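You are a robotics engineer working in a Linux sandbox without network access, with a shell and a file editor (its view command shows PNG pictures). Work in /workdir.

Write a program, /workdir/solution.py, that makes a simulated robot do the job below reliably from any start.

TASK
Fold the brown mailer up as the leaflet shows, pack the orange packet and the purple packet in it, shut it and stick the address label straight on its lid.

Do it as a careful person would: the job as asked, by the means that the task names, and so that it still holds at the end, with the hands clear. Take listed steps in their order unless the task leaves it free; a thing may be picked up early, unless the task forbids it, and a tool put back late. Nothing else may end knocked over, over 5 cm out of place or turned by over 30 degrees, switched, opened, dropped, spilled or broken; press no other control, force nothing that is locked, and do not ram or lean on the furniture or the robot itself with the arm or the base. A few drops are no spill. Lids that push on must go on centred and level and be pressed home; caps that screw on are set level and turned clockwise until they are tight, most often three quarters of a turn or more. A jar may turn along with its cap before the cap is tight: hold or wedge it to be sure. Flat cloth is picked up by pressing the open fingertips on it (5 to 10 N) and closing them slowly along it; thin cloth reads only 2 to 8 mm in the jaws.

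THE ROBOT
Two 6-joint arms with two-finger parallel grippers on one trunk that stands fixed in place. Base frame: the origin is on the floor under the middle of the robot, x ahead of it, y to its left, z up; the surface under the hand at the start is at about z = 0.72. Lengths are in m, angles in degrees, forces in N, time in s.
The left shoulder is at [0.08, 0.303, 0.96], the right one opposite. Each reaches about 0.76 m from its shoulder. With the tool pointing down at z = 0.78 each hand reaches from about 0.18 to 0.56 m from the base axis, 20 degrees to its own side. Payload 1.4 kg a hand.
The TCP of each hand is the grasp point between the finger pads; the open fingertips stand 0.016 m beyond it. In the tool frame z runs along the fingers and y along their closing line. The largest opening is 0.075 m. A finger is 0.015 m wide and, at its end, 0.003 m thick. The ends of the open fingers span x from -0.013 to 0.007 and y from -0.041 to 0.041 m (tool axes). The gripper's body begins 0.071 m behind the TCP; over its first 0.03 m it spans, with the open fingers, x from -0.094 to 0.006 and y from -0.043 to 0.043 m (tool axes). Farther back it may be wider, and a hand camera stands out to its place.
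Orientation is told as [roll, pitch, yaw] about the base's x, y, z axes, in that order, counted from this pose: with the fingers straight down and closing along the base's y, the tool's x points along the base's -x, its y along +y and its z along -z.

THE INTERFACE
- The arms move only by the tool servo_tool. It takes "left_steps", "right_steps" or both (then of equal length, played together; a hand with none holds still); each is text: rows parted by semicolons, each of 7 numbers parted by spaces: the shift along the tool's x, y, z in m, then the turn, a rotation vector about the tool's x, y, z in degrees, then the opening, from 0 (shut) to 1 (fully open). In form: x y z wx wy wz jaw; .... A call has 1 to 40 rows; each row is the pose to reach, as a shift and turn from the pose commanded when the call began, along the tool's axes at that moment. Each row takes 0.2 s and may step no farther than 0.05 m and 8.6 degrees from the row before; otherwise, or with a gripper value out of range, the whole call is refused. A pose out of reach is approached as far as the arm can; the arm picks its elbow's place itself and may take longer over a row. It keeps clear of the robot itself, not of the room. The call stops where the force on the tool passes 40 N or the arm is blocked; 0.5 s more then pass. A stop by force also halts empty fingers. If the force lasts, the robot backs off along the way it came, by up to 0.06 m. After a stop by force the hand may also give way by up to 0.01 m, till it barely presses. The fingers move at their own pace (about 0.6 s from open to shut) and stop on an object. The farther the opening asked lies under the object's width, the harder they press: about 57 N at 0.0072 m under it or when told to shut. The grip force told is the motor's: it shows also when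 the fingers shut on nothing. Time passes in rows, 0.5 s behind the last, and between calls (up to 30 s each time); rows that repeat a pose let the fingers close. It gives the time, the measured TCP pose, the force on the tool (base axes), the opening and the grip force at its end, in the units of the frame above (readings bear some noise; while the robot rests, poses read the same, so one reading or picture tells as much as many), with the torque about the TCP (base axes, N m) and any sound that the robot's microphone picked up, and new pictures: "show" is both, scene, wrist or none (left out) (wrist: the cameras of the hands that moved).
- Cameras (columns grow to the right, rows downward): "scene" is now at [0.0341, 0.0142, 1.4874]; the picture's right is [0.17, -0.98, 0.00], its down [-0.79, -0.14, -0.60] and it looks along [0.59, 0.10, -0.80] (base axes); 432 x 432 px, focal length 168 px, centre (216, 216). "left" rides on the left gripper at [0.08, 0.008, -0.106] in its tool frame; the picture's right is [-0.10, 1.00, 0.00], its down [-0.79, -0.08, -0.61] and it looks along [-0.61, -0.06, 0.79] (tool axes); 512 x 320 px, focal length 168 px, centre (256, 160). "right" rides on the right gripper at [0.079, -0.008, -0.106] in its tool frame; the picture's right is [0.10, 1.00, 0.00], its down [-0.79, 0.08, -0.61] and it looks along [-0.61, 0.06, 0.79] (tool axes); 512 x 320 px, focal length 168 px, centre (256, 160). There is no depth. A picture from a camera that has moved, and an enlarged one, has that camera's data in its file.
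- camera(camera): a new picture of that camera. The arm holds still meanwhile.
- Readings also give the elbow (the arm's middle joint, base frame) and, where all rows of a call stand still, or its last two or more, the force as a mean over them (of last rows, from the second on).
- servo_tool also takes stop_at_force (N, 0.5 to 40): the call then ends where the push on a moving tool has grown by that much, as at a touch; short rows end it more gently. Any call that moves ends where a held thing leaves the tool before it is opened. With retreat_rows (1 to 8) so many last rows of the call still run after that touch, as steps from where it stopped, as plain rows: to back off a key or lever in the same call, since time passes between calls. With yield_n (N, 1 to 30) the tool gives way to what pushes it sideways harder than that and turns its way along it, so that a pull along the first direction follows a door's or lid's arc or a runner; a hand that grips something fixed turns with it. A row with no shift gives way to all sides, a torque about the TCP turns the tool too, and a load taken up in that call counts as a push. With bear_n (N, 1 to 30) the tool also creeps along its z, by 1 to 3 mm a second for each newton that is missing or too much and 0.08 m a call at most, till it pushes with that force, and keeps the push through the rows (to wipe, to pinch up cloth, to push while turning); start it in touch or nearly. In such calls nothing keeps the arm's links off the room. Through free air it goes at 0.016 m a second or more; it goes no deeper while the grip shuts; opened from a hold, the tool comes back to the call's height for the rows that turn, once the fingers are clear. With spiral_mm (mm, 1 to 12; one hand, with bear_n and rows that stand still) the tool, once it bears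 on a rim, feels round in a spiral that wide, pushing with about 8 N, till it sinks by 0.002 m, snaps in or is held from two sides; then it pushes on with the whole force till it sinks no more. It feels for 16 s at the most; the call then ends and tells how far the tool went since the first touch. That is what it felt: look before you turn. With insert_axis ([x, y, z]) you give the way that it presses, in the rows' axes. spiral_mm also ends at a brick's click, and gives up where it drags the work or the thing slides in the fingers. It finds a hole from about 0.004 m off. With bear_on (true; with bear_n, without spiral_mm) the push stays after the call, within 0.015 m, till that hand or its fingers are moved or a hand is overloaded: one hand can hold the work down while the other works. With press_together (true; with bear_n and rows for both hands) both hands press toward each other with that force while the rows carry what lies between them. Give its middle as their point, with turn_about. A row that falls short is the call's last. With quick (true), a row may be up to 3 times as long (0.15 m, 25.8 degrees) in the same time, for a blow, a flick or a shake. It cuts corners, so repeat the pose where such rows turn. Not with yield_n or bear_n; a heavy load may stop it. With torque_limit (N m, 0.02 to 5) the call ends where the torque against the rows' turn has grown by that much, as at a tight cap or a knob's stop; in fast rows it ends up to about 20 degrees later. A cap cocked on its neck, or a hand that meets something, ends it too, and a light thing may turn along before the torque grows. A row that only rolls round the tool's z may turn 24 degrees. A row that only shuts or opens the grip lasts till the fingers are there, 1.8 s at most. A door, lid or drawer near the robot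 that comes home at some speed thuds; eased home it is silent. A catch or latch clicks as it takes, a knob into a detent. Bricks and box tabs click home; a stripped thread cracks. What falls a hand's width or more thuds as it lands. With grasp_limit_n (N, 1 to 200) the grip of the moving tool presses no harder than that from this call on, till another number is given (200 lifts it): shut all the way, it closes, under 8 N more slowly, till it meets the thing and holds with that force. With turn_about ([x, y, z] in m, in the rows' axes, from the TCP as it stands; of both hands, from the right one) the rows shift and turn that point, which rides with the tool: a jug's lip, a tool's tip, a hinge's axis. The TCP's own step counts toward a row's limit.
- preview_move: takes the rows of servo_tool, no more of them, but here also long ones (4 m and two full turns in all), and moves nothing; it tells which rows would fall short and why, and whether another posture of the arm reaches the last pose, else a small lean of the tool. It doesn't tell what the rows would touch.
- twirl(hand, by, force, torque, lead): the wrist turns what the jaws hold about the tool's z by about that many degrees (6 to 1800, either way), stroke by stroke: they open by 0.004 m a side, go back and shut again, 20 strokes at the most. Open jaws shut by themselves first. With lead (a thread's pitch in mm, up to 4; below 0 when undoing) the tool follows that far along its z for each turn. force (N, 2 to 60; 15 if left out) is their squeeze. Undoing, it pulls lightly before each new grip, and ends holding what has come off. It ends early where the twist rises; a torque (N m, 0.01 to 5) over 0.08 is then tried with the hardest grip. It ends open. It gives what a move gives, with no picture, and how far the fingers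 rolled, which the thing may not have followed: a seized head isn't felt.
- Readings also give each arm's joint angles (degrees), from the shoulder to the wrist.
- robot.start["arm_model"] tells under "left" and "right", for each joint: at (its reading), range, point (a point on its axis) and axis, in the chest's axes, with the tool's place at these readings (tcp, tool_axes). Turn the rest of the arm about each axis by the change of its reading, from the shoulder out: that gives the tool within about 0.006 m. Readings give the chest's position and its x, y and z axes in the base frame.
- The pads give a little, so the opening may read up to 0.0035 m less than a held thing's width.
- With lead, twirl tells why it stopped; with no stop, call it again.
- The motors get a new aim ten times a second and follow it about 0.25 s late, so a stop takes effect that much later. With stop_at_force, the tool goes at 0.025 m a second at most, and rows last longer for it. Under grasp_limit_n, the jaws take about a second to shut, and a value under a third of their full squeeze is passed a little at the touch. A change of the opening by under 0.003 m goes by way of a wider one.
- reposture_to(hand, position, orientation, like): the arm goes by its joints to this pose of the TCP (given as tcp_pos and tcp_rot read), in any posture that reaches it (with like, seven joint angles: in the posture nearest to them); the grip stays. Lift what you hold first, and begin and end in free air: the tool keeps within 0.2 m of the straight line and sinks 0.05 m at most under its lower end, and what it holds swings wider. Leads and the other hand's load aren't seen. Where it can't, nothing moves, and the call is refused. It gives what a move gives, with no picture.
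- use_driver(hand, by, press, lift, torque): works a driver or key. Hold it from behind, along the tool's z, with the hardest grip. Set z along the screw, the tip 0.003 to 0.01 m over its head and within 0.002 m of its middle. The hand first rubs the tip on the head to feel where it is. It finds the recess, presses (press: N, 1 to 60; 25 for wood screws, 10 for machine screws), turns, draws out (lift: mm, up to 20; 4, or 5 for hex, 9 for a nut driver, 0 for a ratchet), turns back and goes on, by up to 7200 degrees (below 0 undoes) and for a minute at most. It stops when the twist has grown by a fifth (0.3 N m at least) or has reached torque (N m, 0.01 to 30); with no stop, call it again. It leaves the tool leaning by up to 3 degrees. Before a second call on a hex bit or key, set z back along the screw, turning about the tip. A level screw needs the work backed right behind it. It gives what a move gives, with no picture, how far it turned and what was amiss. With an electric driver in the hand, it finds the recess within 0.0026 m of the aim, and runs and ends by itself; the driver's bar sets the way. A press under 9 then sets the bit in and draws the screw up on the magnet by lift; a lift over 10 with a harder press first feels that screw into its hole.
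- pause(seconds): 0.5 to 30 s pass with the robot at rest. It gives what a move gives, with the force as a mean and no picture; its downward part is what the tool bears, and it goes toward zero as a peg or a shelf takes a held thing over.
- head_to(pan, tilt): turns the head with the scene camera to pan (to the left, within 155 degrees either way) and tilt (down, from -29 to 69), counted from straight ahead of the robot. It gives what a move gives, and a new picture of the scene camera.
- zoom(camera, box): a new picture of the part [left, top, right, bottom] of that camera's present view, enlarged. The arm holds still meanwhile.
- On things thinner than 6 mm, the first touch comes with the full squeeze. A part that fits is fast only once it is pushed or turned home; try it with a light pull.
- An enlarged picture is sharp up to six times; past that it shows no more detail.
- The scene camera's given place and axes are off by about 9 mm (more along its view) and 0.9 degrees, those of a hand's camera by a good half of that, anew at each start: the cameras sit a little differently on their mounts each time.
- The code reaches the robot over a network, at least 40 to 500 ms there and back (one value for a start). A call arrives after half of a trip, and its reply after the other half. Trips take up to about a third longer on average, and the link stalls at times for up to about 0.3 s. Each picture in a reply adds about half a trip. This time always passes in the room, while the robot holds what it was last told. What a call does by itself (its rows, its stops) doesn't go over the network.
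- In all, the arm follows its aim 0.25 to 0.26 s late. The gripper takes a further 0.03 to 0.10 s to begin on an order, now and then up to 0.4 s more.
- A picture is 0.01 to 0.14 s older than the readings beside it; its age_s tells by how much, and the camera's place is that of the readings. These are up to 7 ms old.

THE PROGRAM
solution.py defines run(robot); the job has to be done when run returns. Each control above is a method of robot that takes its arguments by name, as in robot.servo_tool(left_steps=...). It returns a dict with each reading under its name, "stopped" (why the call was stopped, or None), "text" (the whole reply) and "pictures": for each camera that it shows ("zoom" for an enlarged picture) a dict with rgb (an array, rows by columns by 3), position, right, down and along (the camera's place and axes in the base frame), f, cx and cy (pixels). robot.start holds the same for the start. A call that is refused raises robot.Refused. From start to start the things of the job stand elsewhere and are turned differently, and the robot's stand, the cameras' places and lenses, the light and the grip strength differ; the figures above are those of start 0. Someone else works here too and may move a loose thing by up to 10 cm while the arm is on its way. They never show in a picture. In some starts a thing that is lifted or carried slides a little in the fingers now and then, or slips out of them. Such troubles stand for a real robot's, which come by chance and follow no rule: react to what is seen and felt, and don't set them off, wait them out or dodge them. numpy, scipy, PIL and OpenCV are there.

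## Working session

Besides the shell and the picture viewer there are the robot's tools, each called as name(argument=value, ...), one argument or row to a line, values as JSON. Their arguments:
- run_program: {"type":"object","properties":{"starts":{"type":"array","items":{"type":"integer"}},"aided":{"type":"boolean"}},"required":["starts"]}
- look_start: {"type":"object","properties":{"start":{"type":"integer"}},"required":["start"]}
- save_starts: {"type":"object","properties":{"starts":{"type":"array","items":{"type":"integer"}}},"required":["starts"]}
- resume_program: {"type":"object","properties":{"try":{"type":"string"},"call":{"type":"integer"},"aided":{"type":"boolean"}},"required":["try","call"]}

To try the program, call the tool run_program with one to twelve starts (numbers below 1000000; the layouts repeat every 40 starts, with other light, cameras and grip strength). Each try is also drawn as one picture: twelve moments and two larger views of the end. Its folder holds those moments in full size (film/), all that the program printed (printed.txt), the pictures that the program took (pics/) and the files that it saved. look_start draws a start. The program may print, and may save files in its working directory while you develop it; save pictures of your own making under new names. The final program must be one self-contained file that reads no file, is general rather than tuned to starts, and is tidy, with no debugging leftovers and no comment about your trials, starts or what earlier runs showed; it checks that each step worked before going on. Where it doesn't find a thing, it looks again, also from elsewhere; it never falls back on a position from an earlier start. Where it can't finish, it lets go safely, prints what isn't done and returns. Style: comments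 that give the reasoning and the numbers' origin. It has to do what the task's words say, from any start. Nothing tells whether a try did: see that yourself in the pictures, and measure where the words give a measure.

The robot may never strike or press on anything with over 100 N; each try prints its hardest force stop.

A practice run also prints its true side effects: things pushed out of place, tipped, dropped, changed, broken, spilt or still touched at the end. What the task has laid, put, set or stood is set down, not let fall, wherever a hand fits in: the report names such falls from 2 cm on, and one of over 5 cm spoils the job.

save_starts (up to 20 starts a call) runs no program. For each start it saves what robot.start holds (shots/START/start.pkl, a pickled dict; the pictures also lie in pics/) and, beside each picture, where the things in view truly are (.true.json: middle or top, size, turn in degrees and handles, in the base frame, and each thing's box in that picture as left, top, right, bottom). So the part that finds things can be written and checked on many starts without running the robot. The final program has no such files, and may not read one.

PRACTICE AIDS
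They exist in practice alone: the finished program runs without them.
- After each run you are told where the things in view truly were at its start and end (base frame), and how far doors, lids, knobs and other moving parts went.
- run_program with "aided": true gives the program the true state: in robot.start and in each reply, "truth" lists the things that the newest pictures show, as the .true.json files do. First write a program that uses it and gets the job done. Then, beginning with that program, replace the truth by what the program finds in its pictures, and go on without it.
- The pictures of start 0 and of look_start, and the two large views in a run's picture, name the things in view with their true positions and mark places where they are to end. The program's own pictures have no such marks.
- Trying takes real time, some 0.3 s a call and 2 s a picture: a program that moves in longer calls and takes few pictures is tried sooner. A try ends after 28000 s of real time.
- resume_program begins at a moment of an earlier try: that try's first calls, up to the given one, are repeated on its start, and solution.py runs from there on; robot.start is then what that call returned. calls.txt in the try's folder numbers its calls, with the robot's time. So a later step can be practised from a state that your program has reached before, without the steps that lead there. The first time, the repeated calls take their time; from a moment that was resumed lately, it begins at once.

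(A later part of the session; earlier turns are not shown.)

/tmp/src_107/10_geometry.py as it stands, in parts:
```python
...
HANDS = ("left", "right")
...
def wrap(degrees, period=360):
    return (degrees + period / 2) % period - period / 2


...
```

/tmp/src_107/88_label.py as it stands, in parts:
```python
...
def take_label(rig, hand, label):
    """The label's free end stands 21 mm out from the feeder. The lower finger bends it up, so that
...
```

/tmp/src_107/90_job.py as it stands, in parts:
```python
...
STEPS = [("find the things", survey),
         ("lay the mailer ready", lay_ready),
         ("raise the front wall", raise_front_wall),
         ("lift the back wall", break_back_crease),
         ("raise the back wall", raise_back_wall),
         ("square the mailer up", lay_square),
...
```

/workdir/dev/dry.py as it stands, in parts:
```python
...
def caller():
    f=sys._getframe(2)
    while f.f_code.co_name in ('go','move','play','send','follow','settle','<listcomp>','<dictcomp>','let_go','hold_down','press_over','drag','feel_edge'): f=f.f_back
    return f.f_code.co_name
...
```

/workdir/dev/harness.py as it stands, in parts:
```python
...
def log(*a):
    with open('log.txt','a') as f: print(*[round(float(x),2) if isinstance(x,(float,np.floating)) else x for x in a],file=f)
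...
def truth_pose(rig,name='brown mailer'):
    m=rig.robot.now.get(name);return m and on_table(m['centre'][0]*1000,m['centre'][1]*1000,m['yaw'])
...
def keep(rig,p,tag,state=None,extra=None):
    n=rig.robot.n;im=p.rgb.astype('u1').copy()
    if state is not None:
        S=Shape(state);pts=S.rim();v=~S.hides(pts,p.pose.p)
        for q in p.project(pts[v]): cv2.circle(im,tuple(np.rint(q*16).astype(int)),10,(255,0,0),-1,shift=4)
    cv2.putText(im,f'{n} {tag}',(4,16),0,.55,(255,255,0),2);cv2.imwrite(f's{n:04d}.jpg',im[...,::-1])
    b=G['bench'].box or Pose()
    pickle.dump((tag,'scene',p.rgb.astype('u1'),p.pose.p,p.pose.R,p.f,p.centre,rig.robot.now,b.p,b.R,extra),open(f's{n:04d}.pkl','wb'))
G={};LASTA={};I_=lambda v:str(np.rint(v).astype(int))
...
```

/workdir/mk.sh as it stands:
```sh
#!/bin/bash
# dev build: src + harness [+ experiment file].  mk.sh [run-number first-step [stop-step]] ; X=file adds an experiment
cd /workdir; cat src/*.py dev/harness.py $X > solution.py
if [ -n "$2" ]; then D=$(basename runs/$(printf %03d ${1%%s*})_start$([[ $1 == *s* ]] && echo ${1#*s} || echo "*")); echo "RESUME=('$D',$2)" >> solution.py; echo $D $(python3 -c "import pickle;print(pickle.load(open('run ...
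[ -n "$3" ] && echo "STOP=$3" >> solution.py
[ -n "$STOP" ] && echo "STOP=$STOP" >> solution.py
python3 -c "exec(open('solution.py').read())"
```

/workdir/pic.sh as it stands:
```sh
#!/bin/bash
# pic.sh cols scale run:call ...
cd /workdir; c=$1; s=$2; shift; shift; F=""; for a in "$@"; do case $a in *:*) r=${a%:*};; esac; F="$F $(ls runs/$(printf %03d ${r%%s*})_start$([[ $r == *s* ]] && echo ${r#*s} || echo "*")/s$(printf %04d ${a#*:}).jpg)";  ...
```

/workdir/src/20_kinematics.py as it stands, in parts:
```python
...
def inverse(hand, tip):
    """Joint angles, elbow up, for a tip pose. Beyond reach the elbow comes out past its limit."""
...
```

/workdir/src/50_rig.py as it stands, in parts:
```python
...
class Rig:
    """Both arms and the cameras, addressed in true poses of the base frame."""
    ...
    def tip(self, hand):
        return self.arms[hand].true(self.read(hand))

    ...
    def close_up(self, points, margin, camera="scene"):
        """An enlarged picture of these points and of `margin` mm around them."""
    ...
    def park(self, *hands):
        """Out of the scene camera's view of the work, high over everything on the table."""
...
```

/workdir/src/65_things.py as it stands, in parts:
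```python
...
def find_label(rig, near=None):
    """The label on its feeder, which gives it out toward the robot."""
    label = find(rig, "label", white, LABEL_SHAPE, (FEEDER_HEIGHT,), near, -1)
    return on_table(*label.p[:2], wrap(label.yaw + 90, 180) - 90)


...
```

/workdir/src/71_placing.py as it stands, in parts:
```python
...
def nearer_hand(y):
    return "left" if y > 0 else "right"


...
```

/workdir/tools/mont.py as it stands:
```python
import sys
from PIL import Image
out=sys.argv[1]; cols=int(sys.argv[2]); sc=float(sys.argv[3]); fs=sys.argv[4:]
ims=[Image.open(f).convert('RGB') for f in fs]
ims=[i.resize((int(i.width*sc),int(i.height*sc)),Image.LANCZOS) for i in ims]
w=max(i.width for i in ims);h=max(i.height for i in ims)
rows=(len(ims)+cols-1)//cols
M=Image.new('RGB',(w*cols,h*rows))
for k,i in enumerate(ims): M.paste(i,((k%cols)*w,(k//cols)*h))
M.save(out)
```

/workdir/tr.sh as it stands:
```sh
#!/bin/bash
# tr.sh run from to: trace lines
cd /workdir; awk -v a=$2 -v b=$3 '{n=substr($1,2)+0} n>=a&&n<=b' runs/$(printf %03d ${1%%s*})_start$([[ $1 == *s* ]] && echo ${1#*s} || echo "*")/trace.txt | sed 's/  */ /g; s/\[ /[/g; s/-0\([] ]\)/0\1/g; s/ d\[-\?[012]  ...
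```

```bash
cd /workdir; ./tr.sh 130s45 396 425 | cut -c1-220; echo; ./tr.sh 130s46 465 495 | cut -c1-220
```

```text
#396 drag:17 d[-52 -4 -12] |l [18 -20 57] e[19 17 7] F[10 -1 13] |r [143 36 33] e[2 4 2] F[0 1 4]
#397 drag:17 d[-65 1 -17] |l [2 -22 57] e[23 15 6] F[12 -3 15] |r [154 47 31] e[2 6 3] F[1 -1 4]
#398 drag:17 d[-70 4 -18] |l [-5 -24 58] e[27 14 6] F[12 -2 15] |r [158 50 29] e[2 7 3] F[3 -4 6]
#399 drag:17 d[-70 4 -18] |l [-5 -24 58] e[31 13 4] F[12 -2 15] |r [158 49 28] e[2 8 5] F[3 -2 9]
#400 drag:17 d[-70 4 -18] |l [-5 -24 58] e[35 13 3] F[5 1 13] |r [158 49 27] e[2 10 5] F[5 -3 10]
#401 drag:22 d[-70 4 -19] |l [-5 -22 146] e[0 1 -2] F[0 1 -3] |r [159 51 115] e[1 1 -2] F[1 0 -4]
#402 square_up:13 d[6 2 5] |l [171 -35 120] e[1 0 0] F[-3 2 0] |r [171 -34 121] e[1 1 1] F[0 -1 0]
#404 park:3 |l [498 25 230] e[-1 0 0] F[-1 -4 -2] |r [350 -301 229] e[0 1 -1] F[-1 0 -3]
#406 take_label:9 |r [271 -206 135] e[0 0 -1] F[2 -2 2] w36.4
#408 take_label:16 |r [271 -206 76] e[0 0 1] F[-1 0 3] w36.4
#409 take_label:17 |r [269 -188 75] e[-1 0 -1] F[0 -1 3] w36.4
#410 take_label:18 |r [271 -177 90] e[1 -1 -1] F[1 -1 -3] w36.4
#411 take_label:19 |r [271 -190 80] e[0 0 0] F[-1 1 2]
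#412 take_label:20 |r [269 -174 160] e[-1 1 0] F[2 1 -3]
#413 stick_label:15 |r [17 -14 90] e[-1 1 0] F[1 0 3]
#415 park:3 |l [498 26 230] e[-1 0 0] F[-1 -1 1] |r [349 -301 230] e[-1 0 0] F[-2 -1 -3]
#419 park:3 |l [498 25 230] e[-1 0 0] F[-1 -2 0] |r [350 -301 230] e[-1 0 0] F[-2 0 -1]
#423 take_label:9 |r [266 -148 137] e[1 0 1] F[2 1 2] w36.2

#465 drag:17 d[-54 13 -16] |l [9 -35 58] e[23 16 6] F[12 0 14] |r [154 16 26] e[2 5 4] F[3 -5 5]
#466 drag:17 d[-66 23 -21] |l [-9 -41 59] e[26 13 5] F[13 0 12] |r [167 23 25] e[3 8 4] F[3 -3 8]
#467 drag:17 d[-70 28 -22] Lt=83 Li=96 |l [-18 -44 59] e[28 11 4] F[12 -2 12] |r [173 25 24] e[2 10 4] F[2 -2 5]
#468 drag:17 d[-70 28 -22] |l [-20 -44 59] e[30 10 3] F[10 -1 11] |r [172 24 23] e[2 12 6] F[4 1 9]
#469 drag:17 d[-66 28 -22] Lt=85 Li=94 |l [-46 -53 58] e[5 0 0] F[2 -1 0] |r [171 18 21] e[0 8 5] F[1 -1 4]
#470 drag:22 d[-64 28 -22] |l [-46 -53 145] e[0 0 -3] F[1 0 -3] |r [172 19 111] e[1 0 0] F[-1 1 -4]
#471 square_up:13 d[15 -1 0] |l [173 -34 117] e[3 1 -3] F[-3 2 0] |r [171 -35 119] e[1 0 -1] F[-3 -6 0]
#473 park:3 |l [488 65 228] e[2 0 -2] F[-1 -5 -3] |r [332 -331 229] e[-1 0 -1] F[-1 -1 -3]
#475 take_label:9 |r [248 -48 135] e[0 0 -1] F[0 0 3] w35.6
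#477 take_label:16 |r [252 -47 75] e[4 0 -1] F[-1 -2 3] w35.6
#478 take_label:17 |r [255 -29 76] e[1 1 0] F[-1 -4 3] w35.6
#479 take_label:18 |r [257 -25 84] e[-1 -6 -8] F[0 -2 -2] w35.8
#480 take_label:19 |r [254 -32 80] e[1 1 0] F[0 0 2]
#481 take_label:20 |r [257 -17 160] e[-1 0 0] F[0 0 -4]
#482 stick_label:15 |r [18 -14 92] e[0 1 2] F[0 2 4]
#484 park:3 |l [488 65 228] e[2 0 -2] F[-1 -1 -1] |r [334 -334 232] e[1 -2 2] F[-3 -3 -3]
#488 park:3 |l [489 65 228] e[2 1 -2] F[0 0 0] |r [334 -333 232] e[1 -2 2] F[-3 -1 -1]
#492 park:3 |l [489 65 228] e[2 1 -2] F[-1 -2 0] |r [334 -334 232] e[1 -2 2] F[-2 -2 -1]
```

```bash
cd /workdir; ls runs/130_start45/pics | awk -F_ '$1>=384 && $1<=425' | tr '\n' ' '; ./pic.sh 3 0.6 130s45:388 405 407 414 130s46:476 483
```

```text
385_zoom.json 385_zoom.png 386_zoom.json 386_zoom.png 410_zoom.json 410_zoom.png 411_zoom.json 411_zoom.png 
```

View /tmp/m.png

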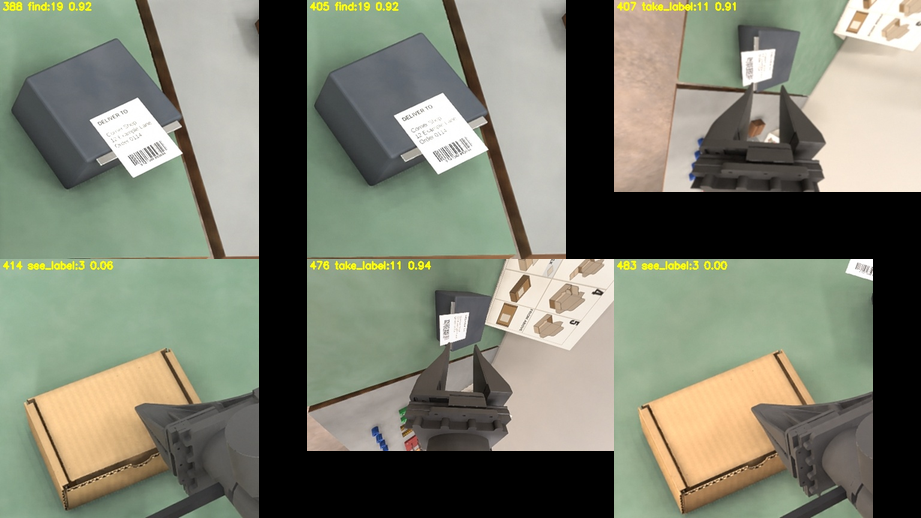

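```bash
cd /workdir; cat dev/harness.py | sed -n 1,140p; ls runs/130_start45 | grep -v state_ | head -20; ls runs/130_start45/film
```

```text
# development only: logging, state saving and restoring
import pickle,time,os,traceback,sys
np.set_printoptions(precision=1,suppress=True,linewidth=200)
RESUME=None;STOP=99;TRACE=()
def log(*a):
    with open('log.txt','a') as f: print(*[round(float(x),2) if isinstance(x,(float,np.floating)) else x for x in a],file=f)
AB={'front':'F','back':'B','lid':'Lid','tuck':'Tk'};LONG={'front':'front wall','back':'back wall','lid':'lid','tuck':'tuck flap'}
for _s in HANDS:
    for _k,_n,_a in(('front ear','front ear','fe'),('back ear','back ear','be'),('outer','outer wall','o'),('top','wall top','t'),('inner','inner wall','i'),('wing','lid wing','w')): LONG[f'{_s} {_k}']=f'{_s} {_n}';AB[f'{_s} {_k}']=_s[0].upper()+_a
def caller(skip=()):
    f=sys._getframe(2)
    while f and (f.f_code.co_name in ('go','move','play','send','follow','settle','f','<listcomp>','<dictcomp>','measure')+tuple(skip) or f.f_code.co_name[0]=='_'): f=f.f_back
    return f'{f.f_code.co_name}:{f.f_lineno-f.f_code.co_firstlineno}'
class Spy:
    def __init__(s,robot,n=0): s.r=robot;s.start=robot.start;s.Refused=robot.Refused;s.n=n;s.T={};s.eat(robot.start)
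    def eat(s,r):
        s.now={t['name']:t for t in r.get('truth') or []};s.T.update(s.now);s.t=r.get('time_s',s.__dict__.get('t',0))
    def __getattr__(s,k):
        def f(**kw):
            r=getattr(s.r,k)(**kw);s.n+=1;s.eat(r)
            if k=='servo_tool':
                for l in r['text'].split('\n'):
                    if not l.startswith(('left_','right_','time_s','chest','head pan')) and 'joints allow' not in l and 'stops so far' not in l:
                        key=caller().split(':')[0],l[:14];G[key]=G.get(key,0)+1
                        if 'stopped in' in l: open('stops.txt','a').write(l+'\n')
                        if G[key]<3 or 'heard' in l: log('   !',s.n,caller(),l.replace(', approached as far as the arm can','').split('; the comm')[0].split('(the read')[0][:130])
            return r
        return f
def truth_pose(rig,name='brown mailer'):
    m=rig.robot.now.get(name);return m and on_table(m['centre'][0]*1000,m['centre'][1]*1000,m['yaw'])
def true_angles(rig): return {n:rig.robot.now['brown mailer '+l]['now'] for n,l in LONG.items() if 'brown mailer '+l in rig.robot.now}
def keep(rig,p,tag,state=None,extra=None):
    n=rig.robot.n;im=p.rgb.astype('u1').copy()
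    if state is not None:
        S=Shape(state);pts=S.rim();v=~S.hides(pts,p.pose.p)
        for q in p.project(pts[v]): cv2.circle(im,tuple(np.rint(q*16).astype(int)),10,(255,0,0),-1,shift=4)
    cv2.putText(im,f'{n} {tag}',(4,16),0,.55,(255,255,0),2);cv2.imwrite(f's{n:04d}.jpg',im[...,::-1])
    b=G['bench'].box or Pose()
    pickle.dump((tag,'scene',p.rgb.astype('u1'),p.pose.p,p.pose.R,p.f,p.centre,rig.robot.now,b.p,b.R,extra),open(f's{n:04d}.pkl','wb'))
G={};LASTA={};I_=lambda v:str(np.rint(v).astype(int))
def err(rig,pose,name='brown mailer',period=360):
    t=truth_pose(rig,name)
    if not t: return ''
    d=rig.__dict__.get('d0') or Pose();e=(d@t).inverse()@pose;m=rig.robot.now[name]
    return f" d[{e.p[0]:.0f} {e.p[1]:.0f} {wrap(e.yaw,period):.0f}]"+(f" tilt{m['tilt']}" if m['tilt'] else '')
_solve=Fit.solve
def _solve2(s,likely,before):
    st=_solve(s,likely,before);G['fit']=s,st,likely,before;return st
Fit.solve=_solve2
_look=Bench.look
def _look2(b,*a,**k):
    was=b.box;r=_look(b,*a,**k);rig=b.rig;fit,st,likely,before=G['fit'];c=caller();m=fit.misfit(st);mv=was.inverse()@b.box
    keep(rig,fit.picture,c,st,dict(state=st,likely=likely,before=before,expected=fit.expected,spread=fit.spread,card=fit.card.astype('f2')))
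    T=true_angles(rig);s=''
    for n,v in b.angles.items():
        t=T.get(n);l=LASTA.get(n,(0,0));t_=l[1] if t is None else t
        if abs(v-l[0])>4 or abs(t_-l[1])>4: s+=f' {AB[n]}={v:.0f}'+('' if t is None else '.' if abs(t-v)<2.5 else f'/{t:.0f}');LASTA[n]=v,t_
    log(f"#{rig.robot.n} {c}"+(f" mv[{mv.p[0]:.0f} {mv.p[1]:.0f} {mv.yaw:.0f}]" if np.hypot(*mv.p[:2])>2.5 or abs(mv.yaw)>1.5 else '')+err(rig,b.box).replace('-0 ','0 ').replace('-0]','0]').replace(' d[0 0 0]','')+(f' MIS={m:.3f}' if m>.004 else '')+s)
    return r
Bench.look=_look2
_find=find
def _find2(rig,what,*a,**k):
    n=rig.robot.n;p=_find(rig,what,*a,**k);o=G.get(what);G[what]=p
    if o is None or np.linalg.norm(o.p-p.p)>3 or rig.robot.n-n>2: log(f"#{rig.robot.n} find {what} {I_(p.p[:2])} {p.yaw:.0f} c{G['contrast']:.2f} n{rig.robot.n-n}"+err(rig,p,what.replace('label','address label'),180))
    return p
find=_find2
_match=match_outline
def _match2(picture,likeness,outline,*a):
    p,c=_match(picture,likeness,outline,*a);G['contrast']=c;rig=G['bench'].rig;w=caller()
    keep(rig,picture,f'{w} {c:.2f}')
    if not w.startswith(('find:','search_b')): log(f"#{rig.robot.n} match {w} {I_(p.p[:2])} {p.yaw:.0f} c{c:.2f}"+(err(rig,p,'address label') if 'label' in w else ''))
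    return p,c
match_outline=_match2
_move=Rig.move
def _move2(rig,*a,**k):
    r=_move(rig,*a,**k);c=caller(('hold_down','let_go','feel_table'));b=G['bench'];s=f"#{rig.robot.n} t{rig.robot.t:.0f} {c}"
    if b.box is not None:
        s+=err(rig,b.box);T=true_angles(rig);L=G.setdefault('L',{})
        for n,v in T.items():
            if abs(v-L.get(n,0))>1.5: s+=f' {AB[n]}={v:.0f}';L[n]=v
        for h in HANDS:
            if k.get(h) is None and h in b.ways_out: s+=f" H{np.linalg.norm(rig.reply[h+'_wrist_force']):.0f}"
            if k.get(h) is not None:
                f=np.array((-SIDE[h],1,1));R=b.box.R.T
                s+=f" |{h[0]} {I_(b.tip(h).p)} e{I_(f*(R@(rig.tip(h).p-rig.aim(h).p)))} F{I_(f*(R@rig.reply[h+'_wrist_force']))}"+(f" w{rig.width(h):.1f}" if rig.width(h)>.1 else '')
    with open('trace.txt','a') as f: print(s,file=f)
    return r
Rig.move=_move2
_send=Rig.send
def _send2(s,rows,o):
    for h,p in rows.items():
        r=[joint_room(h,x[0]) for x in p]
        if min(r)<1.01: log('   ! limit',s.robot.n+1,caller(),h,sum(x<1.01 for x in r),'of',len(r))
    return _send(s,rows,o)
Rig.send=_send2
def _enc(o):
    if isinstance(o,(Pose,Arm,Picture,Table,Rig,Bench)): return ('@',type(o).__name__,{k:_enc(v) for k,v in o.__dict__.items() if k not in('robot','smooth','redness')})
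    if isinstance(o,dict): return {k:_enc(v) for k,v in o.items()}
    if isinstance(o,(list,tuple)): return type(o)(map(_enc,o))
    return o
def _dec(o):
    if isinstance(o,tuple) and len(o)==3 and isinstance(o[0],str) and o[0]=='@':
        x=object.__new__(globals()[o[1]]);x.__dict__=_dec(o[2]);return x
    if isinstance(o,dict): return {k:_dec(v) for k,v in o.items()}
    if isinstance(o,(list,tuple)): return type(o)(map(_dec,o))
    return o
def snap(b,tag,cam='scene',point=(0,20,30),r=170):
    keep(b.rig,b.rig.close_up(b.box@point,r) if cam=='scene' else b.rig.hand_picture(cam),tag)
def before_steps(b): pass
def run(robot):
    first=0
    if RESUME:
        first=RESUME[1];n,b,la=pickle.load(open(f'/workdir/runs/{RESUME[0]}/state_{first}.pkl','rb'));b=_dec(b);b.rig.robot=Spy(robot,n);LASTA.update(la)
    else: b=Bench(Rig(Spy(robot)))
    G['bench']=b;rig=b.rig
    try:
        before_steps(b)
        for i,(name,step,*args) in list(enumerate(STEPS+[('END',None)]))[first:]:
            rig.reply={k:v for k,v in rig.reply.items() if k not in('pictures','truth')}
            pickle.dump((rig.robot.n,_enc(b),LASTA),open(f'state_{i}.pkl','wb'))
            log(f'== {i} {name} call {rig.robot.n} t{rig.robot.t:.0f}',f'box {I_(b.box.p[:2])} {b.box.yaw:.0f}' if b.box else '')
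            if not step:
                snap(b,'end',r=110);l=truth_pose(rig,'address label')
                if l: d=truth_pose(rig).inverse()@l;log('label',d.p[:2],d.yaw,rig.robot.now['address label'],{AB[k]:v for k,v in true_angles(rig).items()})
            if i>=STOP or not step: break
            step(b,*args)
            if i==0 and truth_pose(rig): rig.d0=b.box@truth_pose(rig).inverse()
    except Exception as e: log('EXC',repr(e),[f'{f.name}:{f.line[:40]}' for f in traceback.extract_tb(e.__traceback__)[1:] if f.name[0]!='_'][-4:])
calls.txt
film
film.png
log.txt
pics
printed.txt
s0003.jpg
s0003.pkl
s0028.jpg
s0028.pkl
s0030.jpg
s0030.pkl
s0031.jpg
s0031.pkl
s0032.jpg
s0032.pkl
s0033.jpg
s0033.pkl
s0050.jpg
s0050.pkl
00_0s.png
01_34s.png
02_66s.png
03_107s.png
04_164s.png
05_242s.png
06_349s.png
07_492s.png
08_681s.png
09_804s.png
10_941s.png
11_1072s.png
```

```bash
cd /workdir; ls dev; for s in 47 53 54 61 66 73; do echo $s; grep -E "take_label:(16|17|18|19)" runs/130_start$s/trace.txt | cut -d' ' -f3-; grep -E "match (take|see)_label" runs/130_start$s/log.txt | head -2; done
```

```text
base0.py
cardmodel.py
colours.py
design.py
drag_test.py
drags.py
dry.py
e1.py
e2.py
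e3.py
ed.py
fit0.py
handmodel.py
harness.py
layouts.py
lib.py
reach.py
rolls.py
st.py
swept.py
vlib.py
x_lift.py
x_seat.py
47
take_label:16 d[-0 -1 0] |r [ 296 -154   77] e[-2  0  2] F[ 0 -1  3] w35.9
take_label:17 d[-0 -1 0] |r [ 308 -138   77] e[0 1 2] F[-2 -1  1] w35.9
take_label:17 d[-0 -1 0] |r [ 308 -139   75] e[0 1 1] F[1 1 2] w35.9
take_label:18 d[-0 -1 0] |r [ 312 -133   89] e[-3 -3 -3] F[ 1  0 -3] w35.9
take_label:19 d[-0 -1 0] |r [ 307 -140   81] e[0 1 1] F[ 0 -1  3] w0.2
#566 match take_label:11 [ 413 -368] -103 c0.93 d[4 -1 -1]
#574 match see_label:3 [414 -39] -64 c0.84 d[-2 -3 2] tilt26
53
take_label:16 d[0 -0 1] |r [351 -68  76] e[-1  0  0] F[ 1 -1  3] w35.8
take_label:17 d[0 -0 1] |r [354 -51  78] e[ 0 -1  2] F[-3 -3  2] w35.8
take_label:17 d[0 -0 1] |r [353 -50  76] e[ 0 -1  1] F[-2 -2  2] w35.8
take_label:18 d[0 -0 1] |r [353 -42  89] e[-2 -3 -3] F[ 2  0 -1] w35.8
take_label:19 d[0 -0 1] |r [354 -52  80] e[1 0 0] F[-1  0  2]
take_label:16 d[0 0 1] |r [350 -63  77] e[-1 -1  1] F[-2 -3  3] w36.6
take_label:17 d[0 0 1] |r [351 -45  76] e[-1  0  0] F[-3 -4  1] w36.6
take_label:18 d[0 0 1] |r [353 -34  90] e[-1 -1 -2] F[ 0  0 -3] w36.6
take_label:19 d[0 0 1] |r [353 -48  79] e[ 0 -2 -1] F[1 1 0] w0.3
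#448 match take_label:11 [ 502 -355] -71 c0.92 d[0 -3 1]
#456 match see_label:3 [388 -70] -52 c0.00 d[-305 -28 20]
54
take_label:16 d[-0 0 0] |r [308 -45  77] e[ 0 -1  1] F[-1  0  3] w36.4
take_label:17 d[-0 0 0] |r [308 -27  77] e[-1  0  1] F[ 0 -3  3] w36.4
take_label:18 d[-0 0 0] |r [308 -17  91] e[-1 -1 -1] F[ 2 -1 -2] w36.4
take_label:19 d[-0 0 0] |r [309 -29  80] e[0 0 0] F[0 2 1]
#485 match take_label:11 [ 502 -315] -71 c0.95 d[-0 -3 -1]
#492 match see_label:3 [405 -37] -65 c0.85 d[-2 -4 2] tilt26
61
take_label:16 d[-0 -0 0] |r [249 -65  77] e[-1 -1  1] F[ 0 -1  4] w36.0
take_label:17 d[-0 -0 0] |r [257 -47  77] e[-1  1  1] F[-1 -2  0] w36.0
take_label:17 d[-0 -0 0] |r [258 -48  77] e[0 1 2] F[-1  0  0] w36.0
take_label:18 d[-0 -0 0] |r [261 -40  90] e[-2 -2 -2] F[-1 -1 -3] w36.0
take_label:19 d[-0 -0 0] |r [258 -50  82] e[1 0 1] F[0 0 2] w0.2
#445 match take_label:11 [ 468 -276] -95 c0.92 d[1 -2 -1]
#453 match see_label:3 [406 -36] -65 c0.87 d[-2 -3 0] tilt25
66
take_label:16 d[-1 -0 0] |r [217  37  77] e[-1  0  1] F[ 0 -1  3] w36.1
take_label:17 d[-1 -0 0] |r [230  50  77] e[0 0 2] F[-2 -4  2] w36.1
take_label:17 d[-1 -0 0] |r [230  50  75] e[ 0 -1  1] F[-2 -3  2] w36.1
take_label:18 d[-1 -0 0] |r [238  60  91] e[ 0  0 -1] F[-2 -1 -3] w36.1
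take_label:19 d[-1 -0 0] |r [226  49  80] e[-2  0  0] F[0 0 1] w0.3
#519 match take_label:11 [ 557 -208] -105 c0.87 d[2 -5 -1]
#527 match see_label:3 [414 -35] -64 c0.85 d[-1 -0 0] tilt24
73
take_label:16 d[-1 -1 1] |r [ 340 -238   76] e[-1 -4  0] F[0 0 3] w36.3
take_label:17 d[-1 -1 1] |r [ 349 -221   77] e[-1 -2  1] F[-2 -2  2] w36.3
take_label:17 d[-1 -1 1] |r [ 349 -219   76] e[-2 -2  2] F[-1 -3  3] w36.3
take_label:18 d[-1 -1 1] |r [ 353 -212   91] e[-3 -3 -1] F[ 0 -3 -3] w36.3
take_label:19 d[-1 -1 1] |r [ 349 -221   82] e[ 0 -1  2] F[1 2 2] w0.5
#590 match take_label:11 [ 348 -430] -98 c0.91 d[5 -0 -1]
#598 match see_label:3 [407 -35] -67 c0.81 d[-2 -6 2] tilt26
```

```bash
cd /workdir; cat > dev/x_label.py <<'E'

_mv3=Rig.move
def _move3(rig,*a,**k):
    if not G.get('watch'): return _mv3(rig,*a,**k)
    h=G['watch'];path=k.pop(h);path=path if isinstance(path,list) else [path]
    for w in path:
        r=_mv3(rig,*a,**k,**{h:w})
        keep(rig,rig.close_up(rig.tip(h).p,60,h),caller())
        m=rig.robot.now.get('address label');L=G['L0']
        log('#',rig.robot.n,caller(),'tip',I_((rig.d0@L).inverse()@rig.tip(h).p),'label',m and (I_(L.inverse()@(np.array(m['centre'])*1000)),m['tilt'],wrap(m['yaw']-L.yaw).round()))
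    return r
Rig.move=_move3
def test(b):
    rig=b.rig;rig.park(*HANDS);label=find_label(rig);G['L0']=truth_pose(rig,'address label');h=nearer_hand(label.p[1]);G['watch']=h
    grip=take_label(rig,h,label);G['watch']=None;log('swing',grip.R[:,2])
STEPS[1:]=[('test',test)]
E
X=dev/x_label.py ./mk.sh
```

```text
(no output)
```

run_program(
  starts=[45,46,53,54],
  aided=true,
)

```text
start 45: the program ran to its end; ended at 60 s after 62 calls; force stops 0; side effects: ord label is still touched; picture: runs/131_start45/film.png
truly, at the start (base frame, m): brown mailer middle [0.425, 0.038, 0.721], turned -88.0 degrees; orange packet middle [0.342, 0.403, 0.728], turned 167.0 degrees; brown mailer inside top [0.429, 0.038, 0.723], turned -88.0 degrees; purple packet middle [0.547, 0.319, 0.728], turned 10.0 degrees; address label middle [0.346, -0.329, 0.795], turned -65.0 degrees; brown mailer right front ear middle [0.35, -0.067, 0.721], turned to -0.0 degrees (shut 90.0, open 0.0); brown mailer front wall middle [0.346, 0.035, 0.721], turned to 0.0 degrees (shut 90.0, open 0.0); brown mailer left front ear middle [0.343, 0.138, 0.721], turned to -0.0 degrees (shut 90.0, open 0.0); brown mailer right outer wall middle [0.429, -0.073, 0.721], turned to -0.0 degrees (shut 90.0, open 0.0); brown mailer left inner wall middle [0.42, 0.21, 0.721], turned to 0.0 degrees (shut 90.0, open 0.0); brown mailer right wall top middle [0.43, -0.104, 0.721], turned to 0.0 degrees (shut 90.0, open 0.0); brown mailer left wall top middle [0.421, 0.18, 0.721], turned to 0.0 degrees (shut 90.0, open 0.0); brown mailer left outer wall middle [0.422, 0.149, 0.721], turned to -0.0 degrees (shut 90.0, open 0.0); brown mailer right inner wall middle [0.431, -0.134,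 0.721], turned to 0.0 degrees (shut 90.0, open 0.0); brown mailer left back ear middle [0.501, 0.143, 0.721], turned to 0.0 degrees (shut 90.0, open 0.0); brown mailer right back ear middle [0.507, -0.062, 0.721], turned to 0.0 degrees (shut 90.0, open 0.0)
truly, at the end (base frame, m): brown mailer middle [0.425, 0.038, 0.721], turned -88.0 degrees; orange packet middle [0.342, 0.403, 0.728], turned 167.0 degrees; brown mailer inside top [0.429, 0.038, 0.723], turned -88.0 degrees; purple packet middle [0.547, 0.319, 0.728], turned 10.0 degrees; address label middle [0.357, -0.322, 0.865], turned -66.0 degrees; label feeder middle [0.389, -0.309, 0.757], turned -65.0 degrees; brown mailer right inner wall middle [0.431, -0.134, 0.721], turned to 0.0 degrees (shut 90.0, open 0.0); side guide middle [0.4, -0.56, 0.728], turned -90.0 degrees; brown mailer right wall top middle [0.43, -0.104, 0.721], turned to 0.0 degrees (shut 90.0, open 0.0); die spring middle [0.31, -0.584, 0.73], turned -90.0 degrees; brown mailer right front ear middle [0.35, -0.067, 0.721], turned to -0.0 degrees (shut 90.0, open 0.0); brown mailer right outer wall middle [0.429, -0.073, 0.721], turned to -0.0 degrees (shut 90.0, open 0.0); side guide middle [0.4, -0.61, 0.728], turned -90.0 degrees; feed block middle [0.505, -0.575, 0.738], turned -90.0 degrees; die spring middle [0.31, -0.636, 0.73], turned -90.0 degrees; wooden hub middle [0.34, 0.715, 0.746], turned -118.0 degrees
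truly, parts that move: brown mailer right front ear turns from 90 (shut) to 0 (open) degrees: -0 at the start, -0 to -0 on the way, -0 at the end; brown mailer front wall turns from 90 (shut) to 0 (open) degrees: 0 at the start, 0 to 0 on the way, 0 at the end; brown mailer left front ear turns from 90 (shut) to 0 (open) degrees: -0 at the start, -0 to -0 on the way, -0 at the end; brown mailer right outer wall turns from 90 (shut) to 0 (open) degrees: -0 at the start, -0 to -0 on the way, -0 at the end; brown mailer left inner wall turns from 90 (shut) to 0 (open) degrees: 0 at the start, 0 to 0 on the way, 0 at the end; brown mailer right wall top turns from 90 (shut) to 0 (open) degrees: 0 at the start, 0 to 0 on the way, 0 at the end; brown mailer left wall top turns from 90 (shut) to 0 (open) degrees: 0 at the start, 0 to 0 on the way, 0 at the end; brown mailer left outer wall turns from 90 (shut) to 0 (open) degrees: -0 at the start, -0 to -0 on the way, -0 at the end

start 46: the program ran to its end; ended at 66 s after 62 calls; force stops 0; side effects: ord label is still touched; picture: runs/131_start46/film.png
truly, at the start (base frame, m): brown mailer middle [0.409, 0.051, 0.721], turned 177.0 degrees; orange packet middle [0.338, 0.323, 0.728], turned 137.0 degrees; brown mailer inside top [0.409, 0.047, 0.723], turned 177.0 degrees; purple packet middle [0.56, 0.264, 0.728], turned 38.0 degrees; address label middle [0.495, -0.254, 0.795], turned -83.0 degrees; brown mailer right back ear middle [0.302, -0.022, 0.721], turned to 0.0 degrees (shut 90.0, open 0.0); brown mailer right lid wing middle [0.309, -0.103, 0.721], turned to 0.0 degrees (shut 90.0, open 0.0); brown mailer right wall top middle [0.267, 0.058, 0.721], turned to -0.0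 degrees (shut 90.0, open 0.0); brown mailer right outer wall middle [0.298, 0.057, 0.721], turned to -0.0 degrees (shut 90.0, open 0.0); brown mailer right inner wall middle [0.237, 0.06, 0.721], turned to -0.0 degrees (shut 90.0, open 0.0); brown mailer back wall middle [0.405, -0.029, 0.721], turned to -0.0 degrees (shut 90.0, open 0.0); brown mailer lid middle [0.401, -0.107, 0.721], turned to -0.0 degrees (shut 90.0, open 0.0); pin cap middle [0.33, 0.635, 0.738], turned -47.0 degrees; brown mailer tuck flap middle [0.397, -0.182, 0.721], turned to -0.0 degrees (shut 90.0, open 0.0); brown mailer right front ear middle [0.31, 0.135, 0.721], turned to -0.0 degrees (shut 90.0, open 0.0); axle cap middle [0.395, 0.634, 0.742], turned 81.0 degrees
truly, at the end (base frame, m): brown mailer middle [0.409, 0.051, 0.721], turned 177.0 degrees; orange packet middle [0.338, 0.323, 0.728], turned 137.0 degrees; brown mailer inside top [0.409, 0.047, 0.723], turned 177.0 degrees; purple packet middle [0.56, 0.264, 0.728], turned 38.0 degrees; address label middle [0.506, -0.252, 0.864], turned -83.0 degrees; label feeder middle [0.543, -0.248, 0.757], turned -83.0 degrees; brown mailer tuck flap middle [0.397, -0.182, 0.721], turned to -0.0 degrees (shut 90.0, open 0.0); brown mailer left lid wing middle [0.493, -0.112, 0.721], turned to 0.0 degrees (shut 90.0, open 0.0); brown mailer lid middle [0.401, -0.107, 0.721], turned to -0.0 degrees (shut 90.0, open 0.0); brown mailer left back ear middle [0.508, -0.033, 0.721], turned to 0.0 degrees (shut 90.0, open 0.0); brown mailer right lid wing middle [0.309, -0.103, 0.721], turned to 0.0 degrees (shut 90.0, open 0.0); brown mailer back wall middle [0.405, -0.029, 0.721], turned to -0.0 degrees (shut 90.0, open 0.0); pin cap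 middle [0.33, 0.635, 0.738], turned -47.0 degrees; brown mailer right back ear middle [0.302, -0.022, 0.721], turned to 0.0 degrees (shut 90.0, open 0.0); brown mailer left outer wall middle [0.52, 0.046, 0.721], turned to -0.0 degrees (shut 90.0, open 0.0); brown mailer left wall top middle [0.551, 0.044, 0.721], turned to 0.0 degrees (shut 90.0, open 0.0)
truly, parts that move: brown mailer right back ear turns from 90 (shut) to 0 (open) degrees: 0 at the start, 0 to 0 on the way, 0 at the end; brown mailer right lid wing turns from 90 (shut) to 0 (open) degrees: 0 at the start, 0 to 0 on the way, 0 at the end; brown mailer right wall top turns from 90 (shut) to 0 (open) degrees: -0 at the start, -0 to -0 on the way, -0 at the end; brown mailer right outer wall turns from 90 (shut) to 0 (open) degrees: -0 at the start, -0 to -0 on the way, -0 at the end; brown mailer right inner wall turns from 90 (shut) to 0 (open) degrees: -0 at the start, -0 to -0 on the way, -0 at the end; brown mailer back wall turns from 90 (shut) to 0 (open) degrees: -0 at the start, -0 to -0 on the way, -0 at the end; brown mailer lid turns from 90 (shut) to 0 (open) degrees: -0 at the start, -0 to -0 on the way, -0 at the end; brown mailer tuck flap turns from 90 (shut) to 0 (open) degrees: -0 at the start, -0 to -0 on the way, -0 at the end

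start 53: the program ran to its end; ended at 81 s after 64 calls; force stops 0; side effects: ord label is still touched; picture: runs/131_start53/film.png
truly, at the start (base frame, m): brown mailer middle [0.344, -0.01, 0.721], turned -70.0 degrees; orange packet middle [0.4, 0.353, 0.728], turned -8.0 degrees; brown mailer inside top [0.347, -0.009, 0.723], turned -70.0 degrees; purple packet middle [0.435, 0.238, 0.728], turned -112.0 degrees; address label middle [0.508, -0.332, 0.795], turned -69.0 degrees; brown mailer left back ear middle [0.383, 0.113, 0.721], turned to 0.0 degrees (shut 90.0, open 0.0); brown mailer left inner wall middle [0.286, 0.152, 0.721], turned to 0.0 degrees (shut 90.0, open 0.0); brown mailer left wall top middle [0.296, 0.124, 0.721], turned to 0.0 degrees (shut 90.0, open 0.0); brown mailer left outer wall middle [0.306, 0.095, 0.721], turned to -0.0 degrees (shut 90.0, open 0.0); brown mailer left lid wing middle [0.463, 0.13, 0.721], turned to 0.0 degrees (shut 90.0, open 0.0); brown mailer right front ear middle [0.304, -0.133, 0.721], turned to -0.0 degrees (shut 90.0, open 0.0); brown mailer right outer wall middle [0.381, -0.115, 0.721], turned to -0.0 degrees (shut 90.0, open 0.0); brown mailer front wall middle [0.269, -0.037, 0.721], turned to 0.0 degrees (shut 90.0, open 0.0); brown mailer right wall top middle [0.391, -0.144, 0.721], turned to 0.0 degrees (shut 90.0, open 0.0); brown mailer left front ear middle [0.235, 0.06, 0.721], turned to -0.0 degrees (shut 90.0, open 0.0); brown mailer right inner wall middle [0.401, -0.172, 0.721], turned to 0.0 degrees (shut 90.0, open 0.0)
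truly, at the end (base frame, m): brown mailer middle [0.344, -0.01, 0.721], turned -70.0 degrees; orange packet middle [0.4, 0.353, 0.728], turned -8.0 degrees; brown mailer inside top [0.347, -0.009, 0.723], turned -70.0 degrees; purple packet middle [0.435, 0.238, 0.728], turned -112.0 degrees; address label middle [0.517, -0.327, 0.867], turned -69.0 degrees; label feeder middle [0.553, -0.315, 0.757], turned -69.0 degrees; brown mailer right inner wall middle [0.401, -0.172, 0.721], turned to 0.0 degrees (shut 90.0, open 0.0); axle cap middle [0.345, 0.534, 0.742], turned 81.0 degrees; brown mailer right wall top middle [0.391, -0.144, 0.721], turned to 0.0 degrees (shut 90.0, open 0.0); wooden hub middle [0.29, 0.615, 0.746], turned -118.0 degrees; brown mailer right outer wall middle [0.381, -0.115, 0.721], turned to -0.0 degrees (shut 90.0, open 0.0); brown mailer right back ear middle [0.452, -0.08, 0.721], turned to 0.0 degrees (shut 90.0, open 0.0); bobbin cradle middle [0.365, 0.58, 0.73], turned -90.0 degrees; paper bobbin middle [0.42, 0.61, 0.777], turned -118.0 degrees; brown mailer right front ear middle [0.304, -0.133, 0.721], turned to -0.0 degrees (shut 90.0, open 0.0); brown mailer right lid wing middle [0.524, -0.043, 0.721], turned to 0.0 degrees (shut 90.0, open 0.0)
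truly, parts that move: brown mailer left back ear turns from 90 (shut) to 0 (open) degrees: 0 at the start, 0 to 0 on the way, 0 at the end; brown mailer left inner wall turns from 90 (shut) to 0 (open) degrees: 0 at the start, 0 to 0 on the way, 0 at the end; brown mailer left wall top turns from 90 (shut) to 0 (open) degrees: 0 at the start, 0 to 0 on the way, 0 at the end; brown mailer left outer wall turns from 90 (shut) to 0 (open) degrees: -0 at the start, -0 to -0 on the way, -0 at the end; brown mailer left lid wing turns from 90 (shut) to 0 (open) degrees: 0 at the start, 0 to 0 on the way, 0 at the end; brown mailer right front ear turns from 90 (shut) to 0 (open) degrees: -0 at the start, -0 to -0 on the way, -0 at the end; brown mailer right outer wall turns from 90 (shut) to 0 (open) degrees: -0 at the start, -0 to -0 on the way, -0 at the end; brown mailer front wall turns from 90 (shut) to 0 (open) degrees: 0 at the start, 0 to 0 on the way, 0 at the end

start 54: the program ran to its end; ended at 67 s after 83 calls; force stops 0; side effects: ord label is still touched; picture: runs/131_start54/film.png
truly, at the start (base frame, m): brown mailer middle [0.465, 0.026, 0.721], turned -77.0 degrees; orange packet middle [0.438, 0.325, 0.728], turned -102.0 degrees; brown mailer inside top [0.469, 0.026, 0.723], turned -77.0 degrees; purple packet middle [0.619, 0.279, 0.728], turned 6.0 degrees; address label middle [0.515, -0.308, 0.795], turned -69.0 degrees; brown mailer right front ear middle [0.411, -0.092, 0.721], turned to -0.0 degrees (shut 90.0, open 0.0); brown mailer left front ear middle [0.366, 0.109, 0.721], turned to -0.0 degrees (shut 90.0, open 0.0); brown mailer front wall middle [0.387, 0.008, 0.721], turned to 0.0 degrees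 (shut 90.0, open 0.0); brown mailer right outer wall middle [0.489, -0.083, 0.721], turned to -0.0 degrees (shut 90.0, open 0.0); brown mailer left wall top middle [0.435, 0.164, 0.721], turned to 0.0 degrees (shut 90.0, open 0.0); brown mailer right wall top middle [0.496, -0.113, 0.721], turned to 0.0 degrees (shut 90.0, open 0.0); brown mailer left inner wall middle [0.428, 0.194, 0.721], turned to 0.0 degrees (shut 90.0, open 0.0); brown mailer left outer wall middle [0.441, 0.134, 0.721], turned to -0.0 degrees (shut 90.0, open 0.0); brown mailer right inner wall middle [0.502, -0.142, 0.721], turned to 0.0 degrees (shut 90.0, open 0.0); brown mailer left back ear middle [0.52, 0.143, 0.721], turned to 0.0 degrees (shut 90.0, open 0.0); brown mailer right back ear middle [0.564, -0.058, 0.721], turned to 0.0 degrees (shut 90.0, open 0.0)
truly, at the end (base frame, m): brown mailer middle [0.465, 0.026, 0.721], turned -77.0 degrees; orange packet middle [0.438, 0.325, 0.728], turned -102.0 degrees; brown mailer inside top [0.469, 0.026, 0.723], turned -77.0 degrees; purple packet middle [0.619, 0.279, 0.728], turned 6.0 degrees; address label middle [0.528, -0.301, 0.862], turned -67.0 degrees; label feeder middle [0.56, -0.291, 0.757], turned -69.0 degrees; brown mailer right inner wall middle [0.502, -0.142, 0.721], turned to 0.0 degrees (shut 90.0, open 0.0); brown mailer right wall top middle [0.496, -0.113, 0.721], turned to 0.0 degrees (shut 90.0, open 0.0); brown mailer right outer wall middle [0.489, -0.083, 0.721], turned to -0.0 degrees (shut 90.0, open 0.0); brown mailer right front ear middle [0.411, -0.092, 0.721], turned to -0.0 degrees (shut 90.0, open 0.0); brown mailer right back ear middle [0.564, -0.058, 0.721], turned to 0.0 degrees (shut 90.0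, open 0.0); axle cap middle [0.445, 0.584, 0.742], turned 81.0 degrees; wooden hub middle [0.39, 0.665, 0.746], turned -118.0 degrees; side guide middle [0.45, -0.61, 0.728], turned -90.0 degrees; feed block middle [0.555, -0.625, 0.738], turned -90.0 degrees; brown mailer right lid wing middle [0.64, -0.03, 0.721], turned to 0.0 degrees (shut 90.0, open 0.0)
truly, parts that move: brown mailer right front ear turns from 90 (shut) to 0 (open) degrees: -0 at the start, -0 to -0 on the way, -0 at the end; brown mailer left front ear turns from 90 (shut) to 0 (open) degrees: -0 at the start, -0 to -0 on the way, -0 at the end; brown mailer front wall turns from 90 (shut) to 0 (open) degrees: 0 at the start, 0 to 0 on the way, 0 at the end; brown mailer right outer wall turns from 90 (shut) to 0 (open) degrees: -0 at the start, -0 to -0 on the way, -0 at the end; brown mailer left wall top turns from 90 (shut) to 0 (open) degrees: 0 at the start, 0 to 0 on the way, 0 at the end; brown mailer right wall top turns from 90 (shut) to 0 (open) degrees: 0 at the start, 0 to 0 on the way, 0 at the end; brown mailer left inner wall turns from 90 (shut) to 0 (open) degrees: 0 at the start, 0 to 0 on the way, 0 at the end; brown mailer left outer wall turns from 90 (shut) to 0 (open) degrees: -0 at the start, -0 to -0 on the way, -0 at the end
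```

```bash
cd /workdir; N=$(ls runs | tail -1 | cut -c1-3); for d in runs/${N}_*; do echo $d; grep -E "^# |swing|match take|!" $d/log.txt | cut -c1-110; done
```

```text
runs/131_start45
# 40 take_label:9 tip [ -1 -33 136] label ('[ 0  0 75]', 0, np.float64(0.0))
#41 match take_label:11 [ 328 -336] -67 c0.87 d[-2 -4 -0]
# 43 take_label:16 tip [ -2 -34  76] label ('[ 0  0 75]', 0, np.float64(0.0))
# 45 take_label:17 tip [ -3 -15  76] label ('[ 0  0 76]', 0, np.float64(0.0))
# 47 take_label:18 tip [ -3 -13  74] label ('[ 0  0 77]', 0, np.float64(0.0))
# 49 take_label:18 tip [ -2 -10  84] label ('[ 0  1 81]', 0, np.float64(0.0))
# 51 take_label:18 tip [-3 -4 91] label ('[ 0  7 86]', 0, np.float64(0.0))
# 53 take_label:19 tip [ -3 -17  81] label ('[-1  8 84]', 0, np.float64(0.0))
# 55 take_label:20 tip [ -3 -12  95] label ('[ 0 11 91]', 25, np.float64(-1.0))
# 57 take_label:20 tip [ -3  -5 110] label ('[-1 15 98]', 41, np.float64(-1.0))
# 59 take_label:20 tip [ -2  -2 130] label ('[  0  13 115]', 52, np.float64(-1.0))
# 61 take_label:20 tip [ -3  -2 160] label ('[ -2  13 145]', 52, np.float64(-1.0))
swing [0. 1. 0.]
runs/131_start46
# 40 take_label:9 tip [ -2 -35 137] label ('[ 0  0 75]', 0, np.float64(0.0))
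#41 match take_label:11 [ 492 -252] -84 c0.95 d[1 -2 -1]
# 43 take_label:16 tip [ -1 -34  76] label ('[ 0  0 75]', 0, np.float64(0.0))
# 45 take_label:17 tip [ -1 -17  77] label ('[ 0  0 76]', 0, np.float64(0.0))
# 47 take_label:18 tip [ -1 -15  75] label ('[ 0  0 76]', 0, np.float64(0.0))
# 49 take_label:18 tip [ -2 -13  83] label ('[ 0  1 80]', 0, np.float64(0.0))
# 51 take_label:18 tip [-1 -9 89] label ('[ 0  3 83]', 0, np.float64(0.0))
# 53 take_label:19 tip [ -1 -18  81] label ('[ 1  7 84]', 0, np.float64(0.0))
# 55 take_label:20 tip [ -1 -15  93] label ('[ 1  9 90]', 24, np.float64(0.0))
# 57 take_label:20 tip [ -1  -7 110] label ('[ 2 13 99]', 41, np.float64(0.0))
# 59 take_label:20 tip [ -2  -4 130] label ('[ -1  11 114]', 52, np.float64(0.0))
# 61 take_label:20 tip [ -2  -4 160] label ('[ -1  11 144]', 52, np.float64(0.0))
swing [0. 1. 0.]
runs/131_start53
# 40 take_label:9 tip [ -5 -33 137] label ('[ 0  0 75]', 0, np.float64(0.0))
#41 match take_label:11 [ 500 -355] -71 c0.92 d[-1 -3 1]
# 43 take_label:16 tip [ -2 -31  77] label ('[ 0  0 75]', 0, np.float64(0.0))
# 45 take_label:17 tip [ -3 -14  77] label ('[ 0  0 76]', 0, np.float64(0.0))
# 47 take_label:17 tip [ -2 -14  77] label ('[ 0  0 76]', 0, np.float64(0.0))
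# 49 take_label:18 tip [ -3 -12  75] label ('[ 0  0 77]', 0, np.float64(0.0))
# 51 take_label:18 tip [ -2 -10  83] label ('[ 0  1 80]', 0, np.float64(0.0))
# 53 take_label:18 tip [-1 -3 91] label ('[ 0  4 84]', 0, np.float64(0.0))
# 55 take_label:19 tip [ -2 -18  79] label ('[-1  5 84]', 0, np.float64(0.0))
# 57 take_label:20 tip [ -1 -12  95] label ('[ 0  9 92]', 26, np.float64(0.0))
# 59 take_label:20 tip [ -3  -5 110] label ('[ -1  10 100]', 44, np.float64(0.0))
# 61 take_label:20 tip [ -2  -2 129] label ('[ -1  10 116]', 52, np.float64(0.0))
# 63 take_label:20 tip [ -3  -2 159] label ('[ -1  10 147]', 52, np.float64(0.0))
swing [0. 1. 0.]
runs/131_start54
# 61 take_label:9 tip [ -2 -31 137] label ('[ 0  0 75]', 0, np.float64(0.0))
#62 match take_label:11 [ 502 -314] -70 c0.96 d[-1 -3 0]
# 64 take_label:16 tip [ -1 -31  77] label ('[ 0  0 75]', 0, np.float64(0.0))
# 66 take_label:17 tip [ -2 -14  76] label ('[ 0  0 76]', 0, np.float64(0.0))
# 68 take_label:18 tip [ -2 -13  75] label ('[ 0  0 76]', 0, np.float64(0.0))
# 70 take_label:18 tip [ -1 -10  82] label ('[ 0  1 80]', 0, np.float64(0.0))
# 72 take_label:18 tip [-2 -5 89] label ('[ 0  3 84]', 0, np.float64(0.0))
# 74 take_label:19 tip [ -2 -14  83] label ('[-1 11 85]', 3, np.float64(3.0))
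# 76 take_label:20 tip [ -1 -11  95] label ('[ 0 13 90]', 22, np.float64(3.0))
# 78 take_label:20 tip [ -2  -4 109] label ('[-2 18 98]', 37, np.float64(2.0))
# 80 take_label:20 tip [ -1   0 130] label ('[ -2  16 113]', 52, np.float64(2.0))
# 82 take_label:20 tip [ -1   0 160] label ('[ -2  15 142]', 52, np.float64(2.0))
swing [0. 1. 0.]
```

```bash
cd /workdir; ./pic.sh 4 0.62 131s45:45 49 51 53 131s54:66 70 72 74 131s46:45 49 51 53
```

```text
(no output)
```

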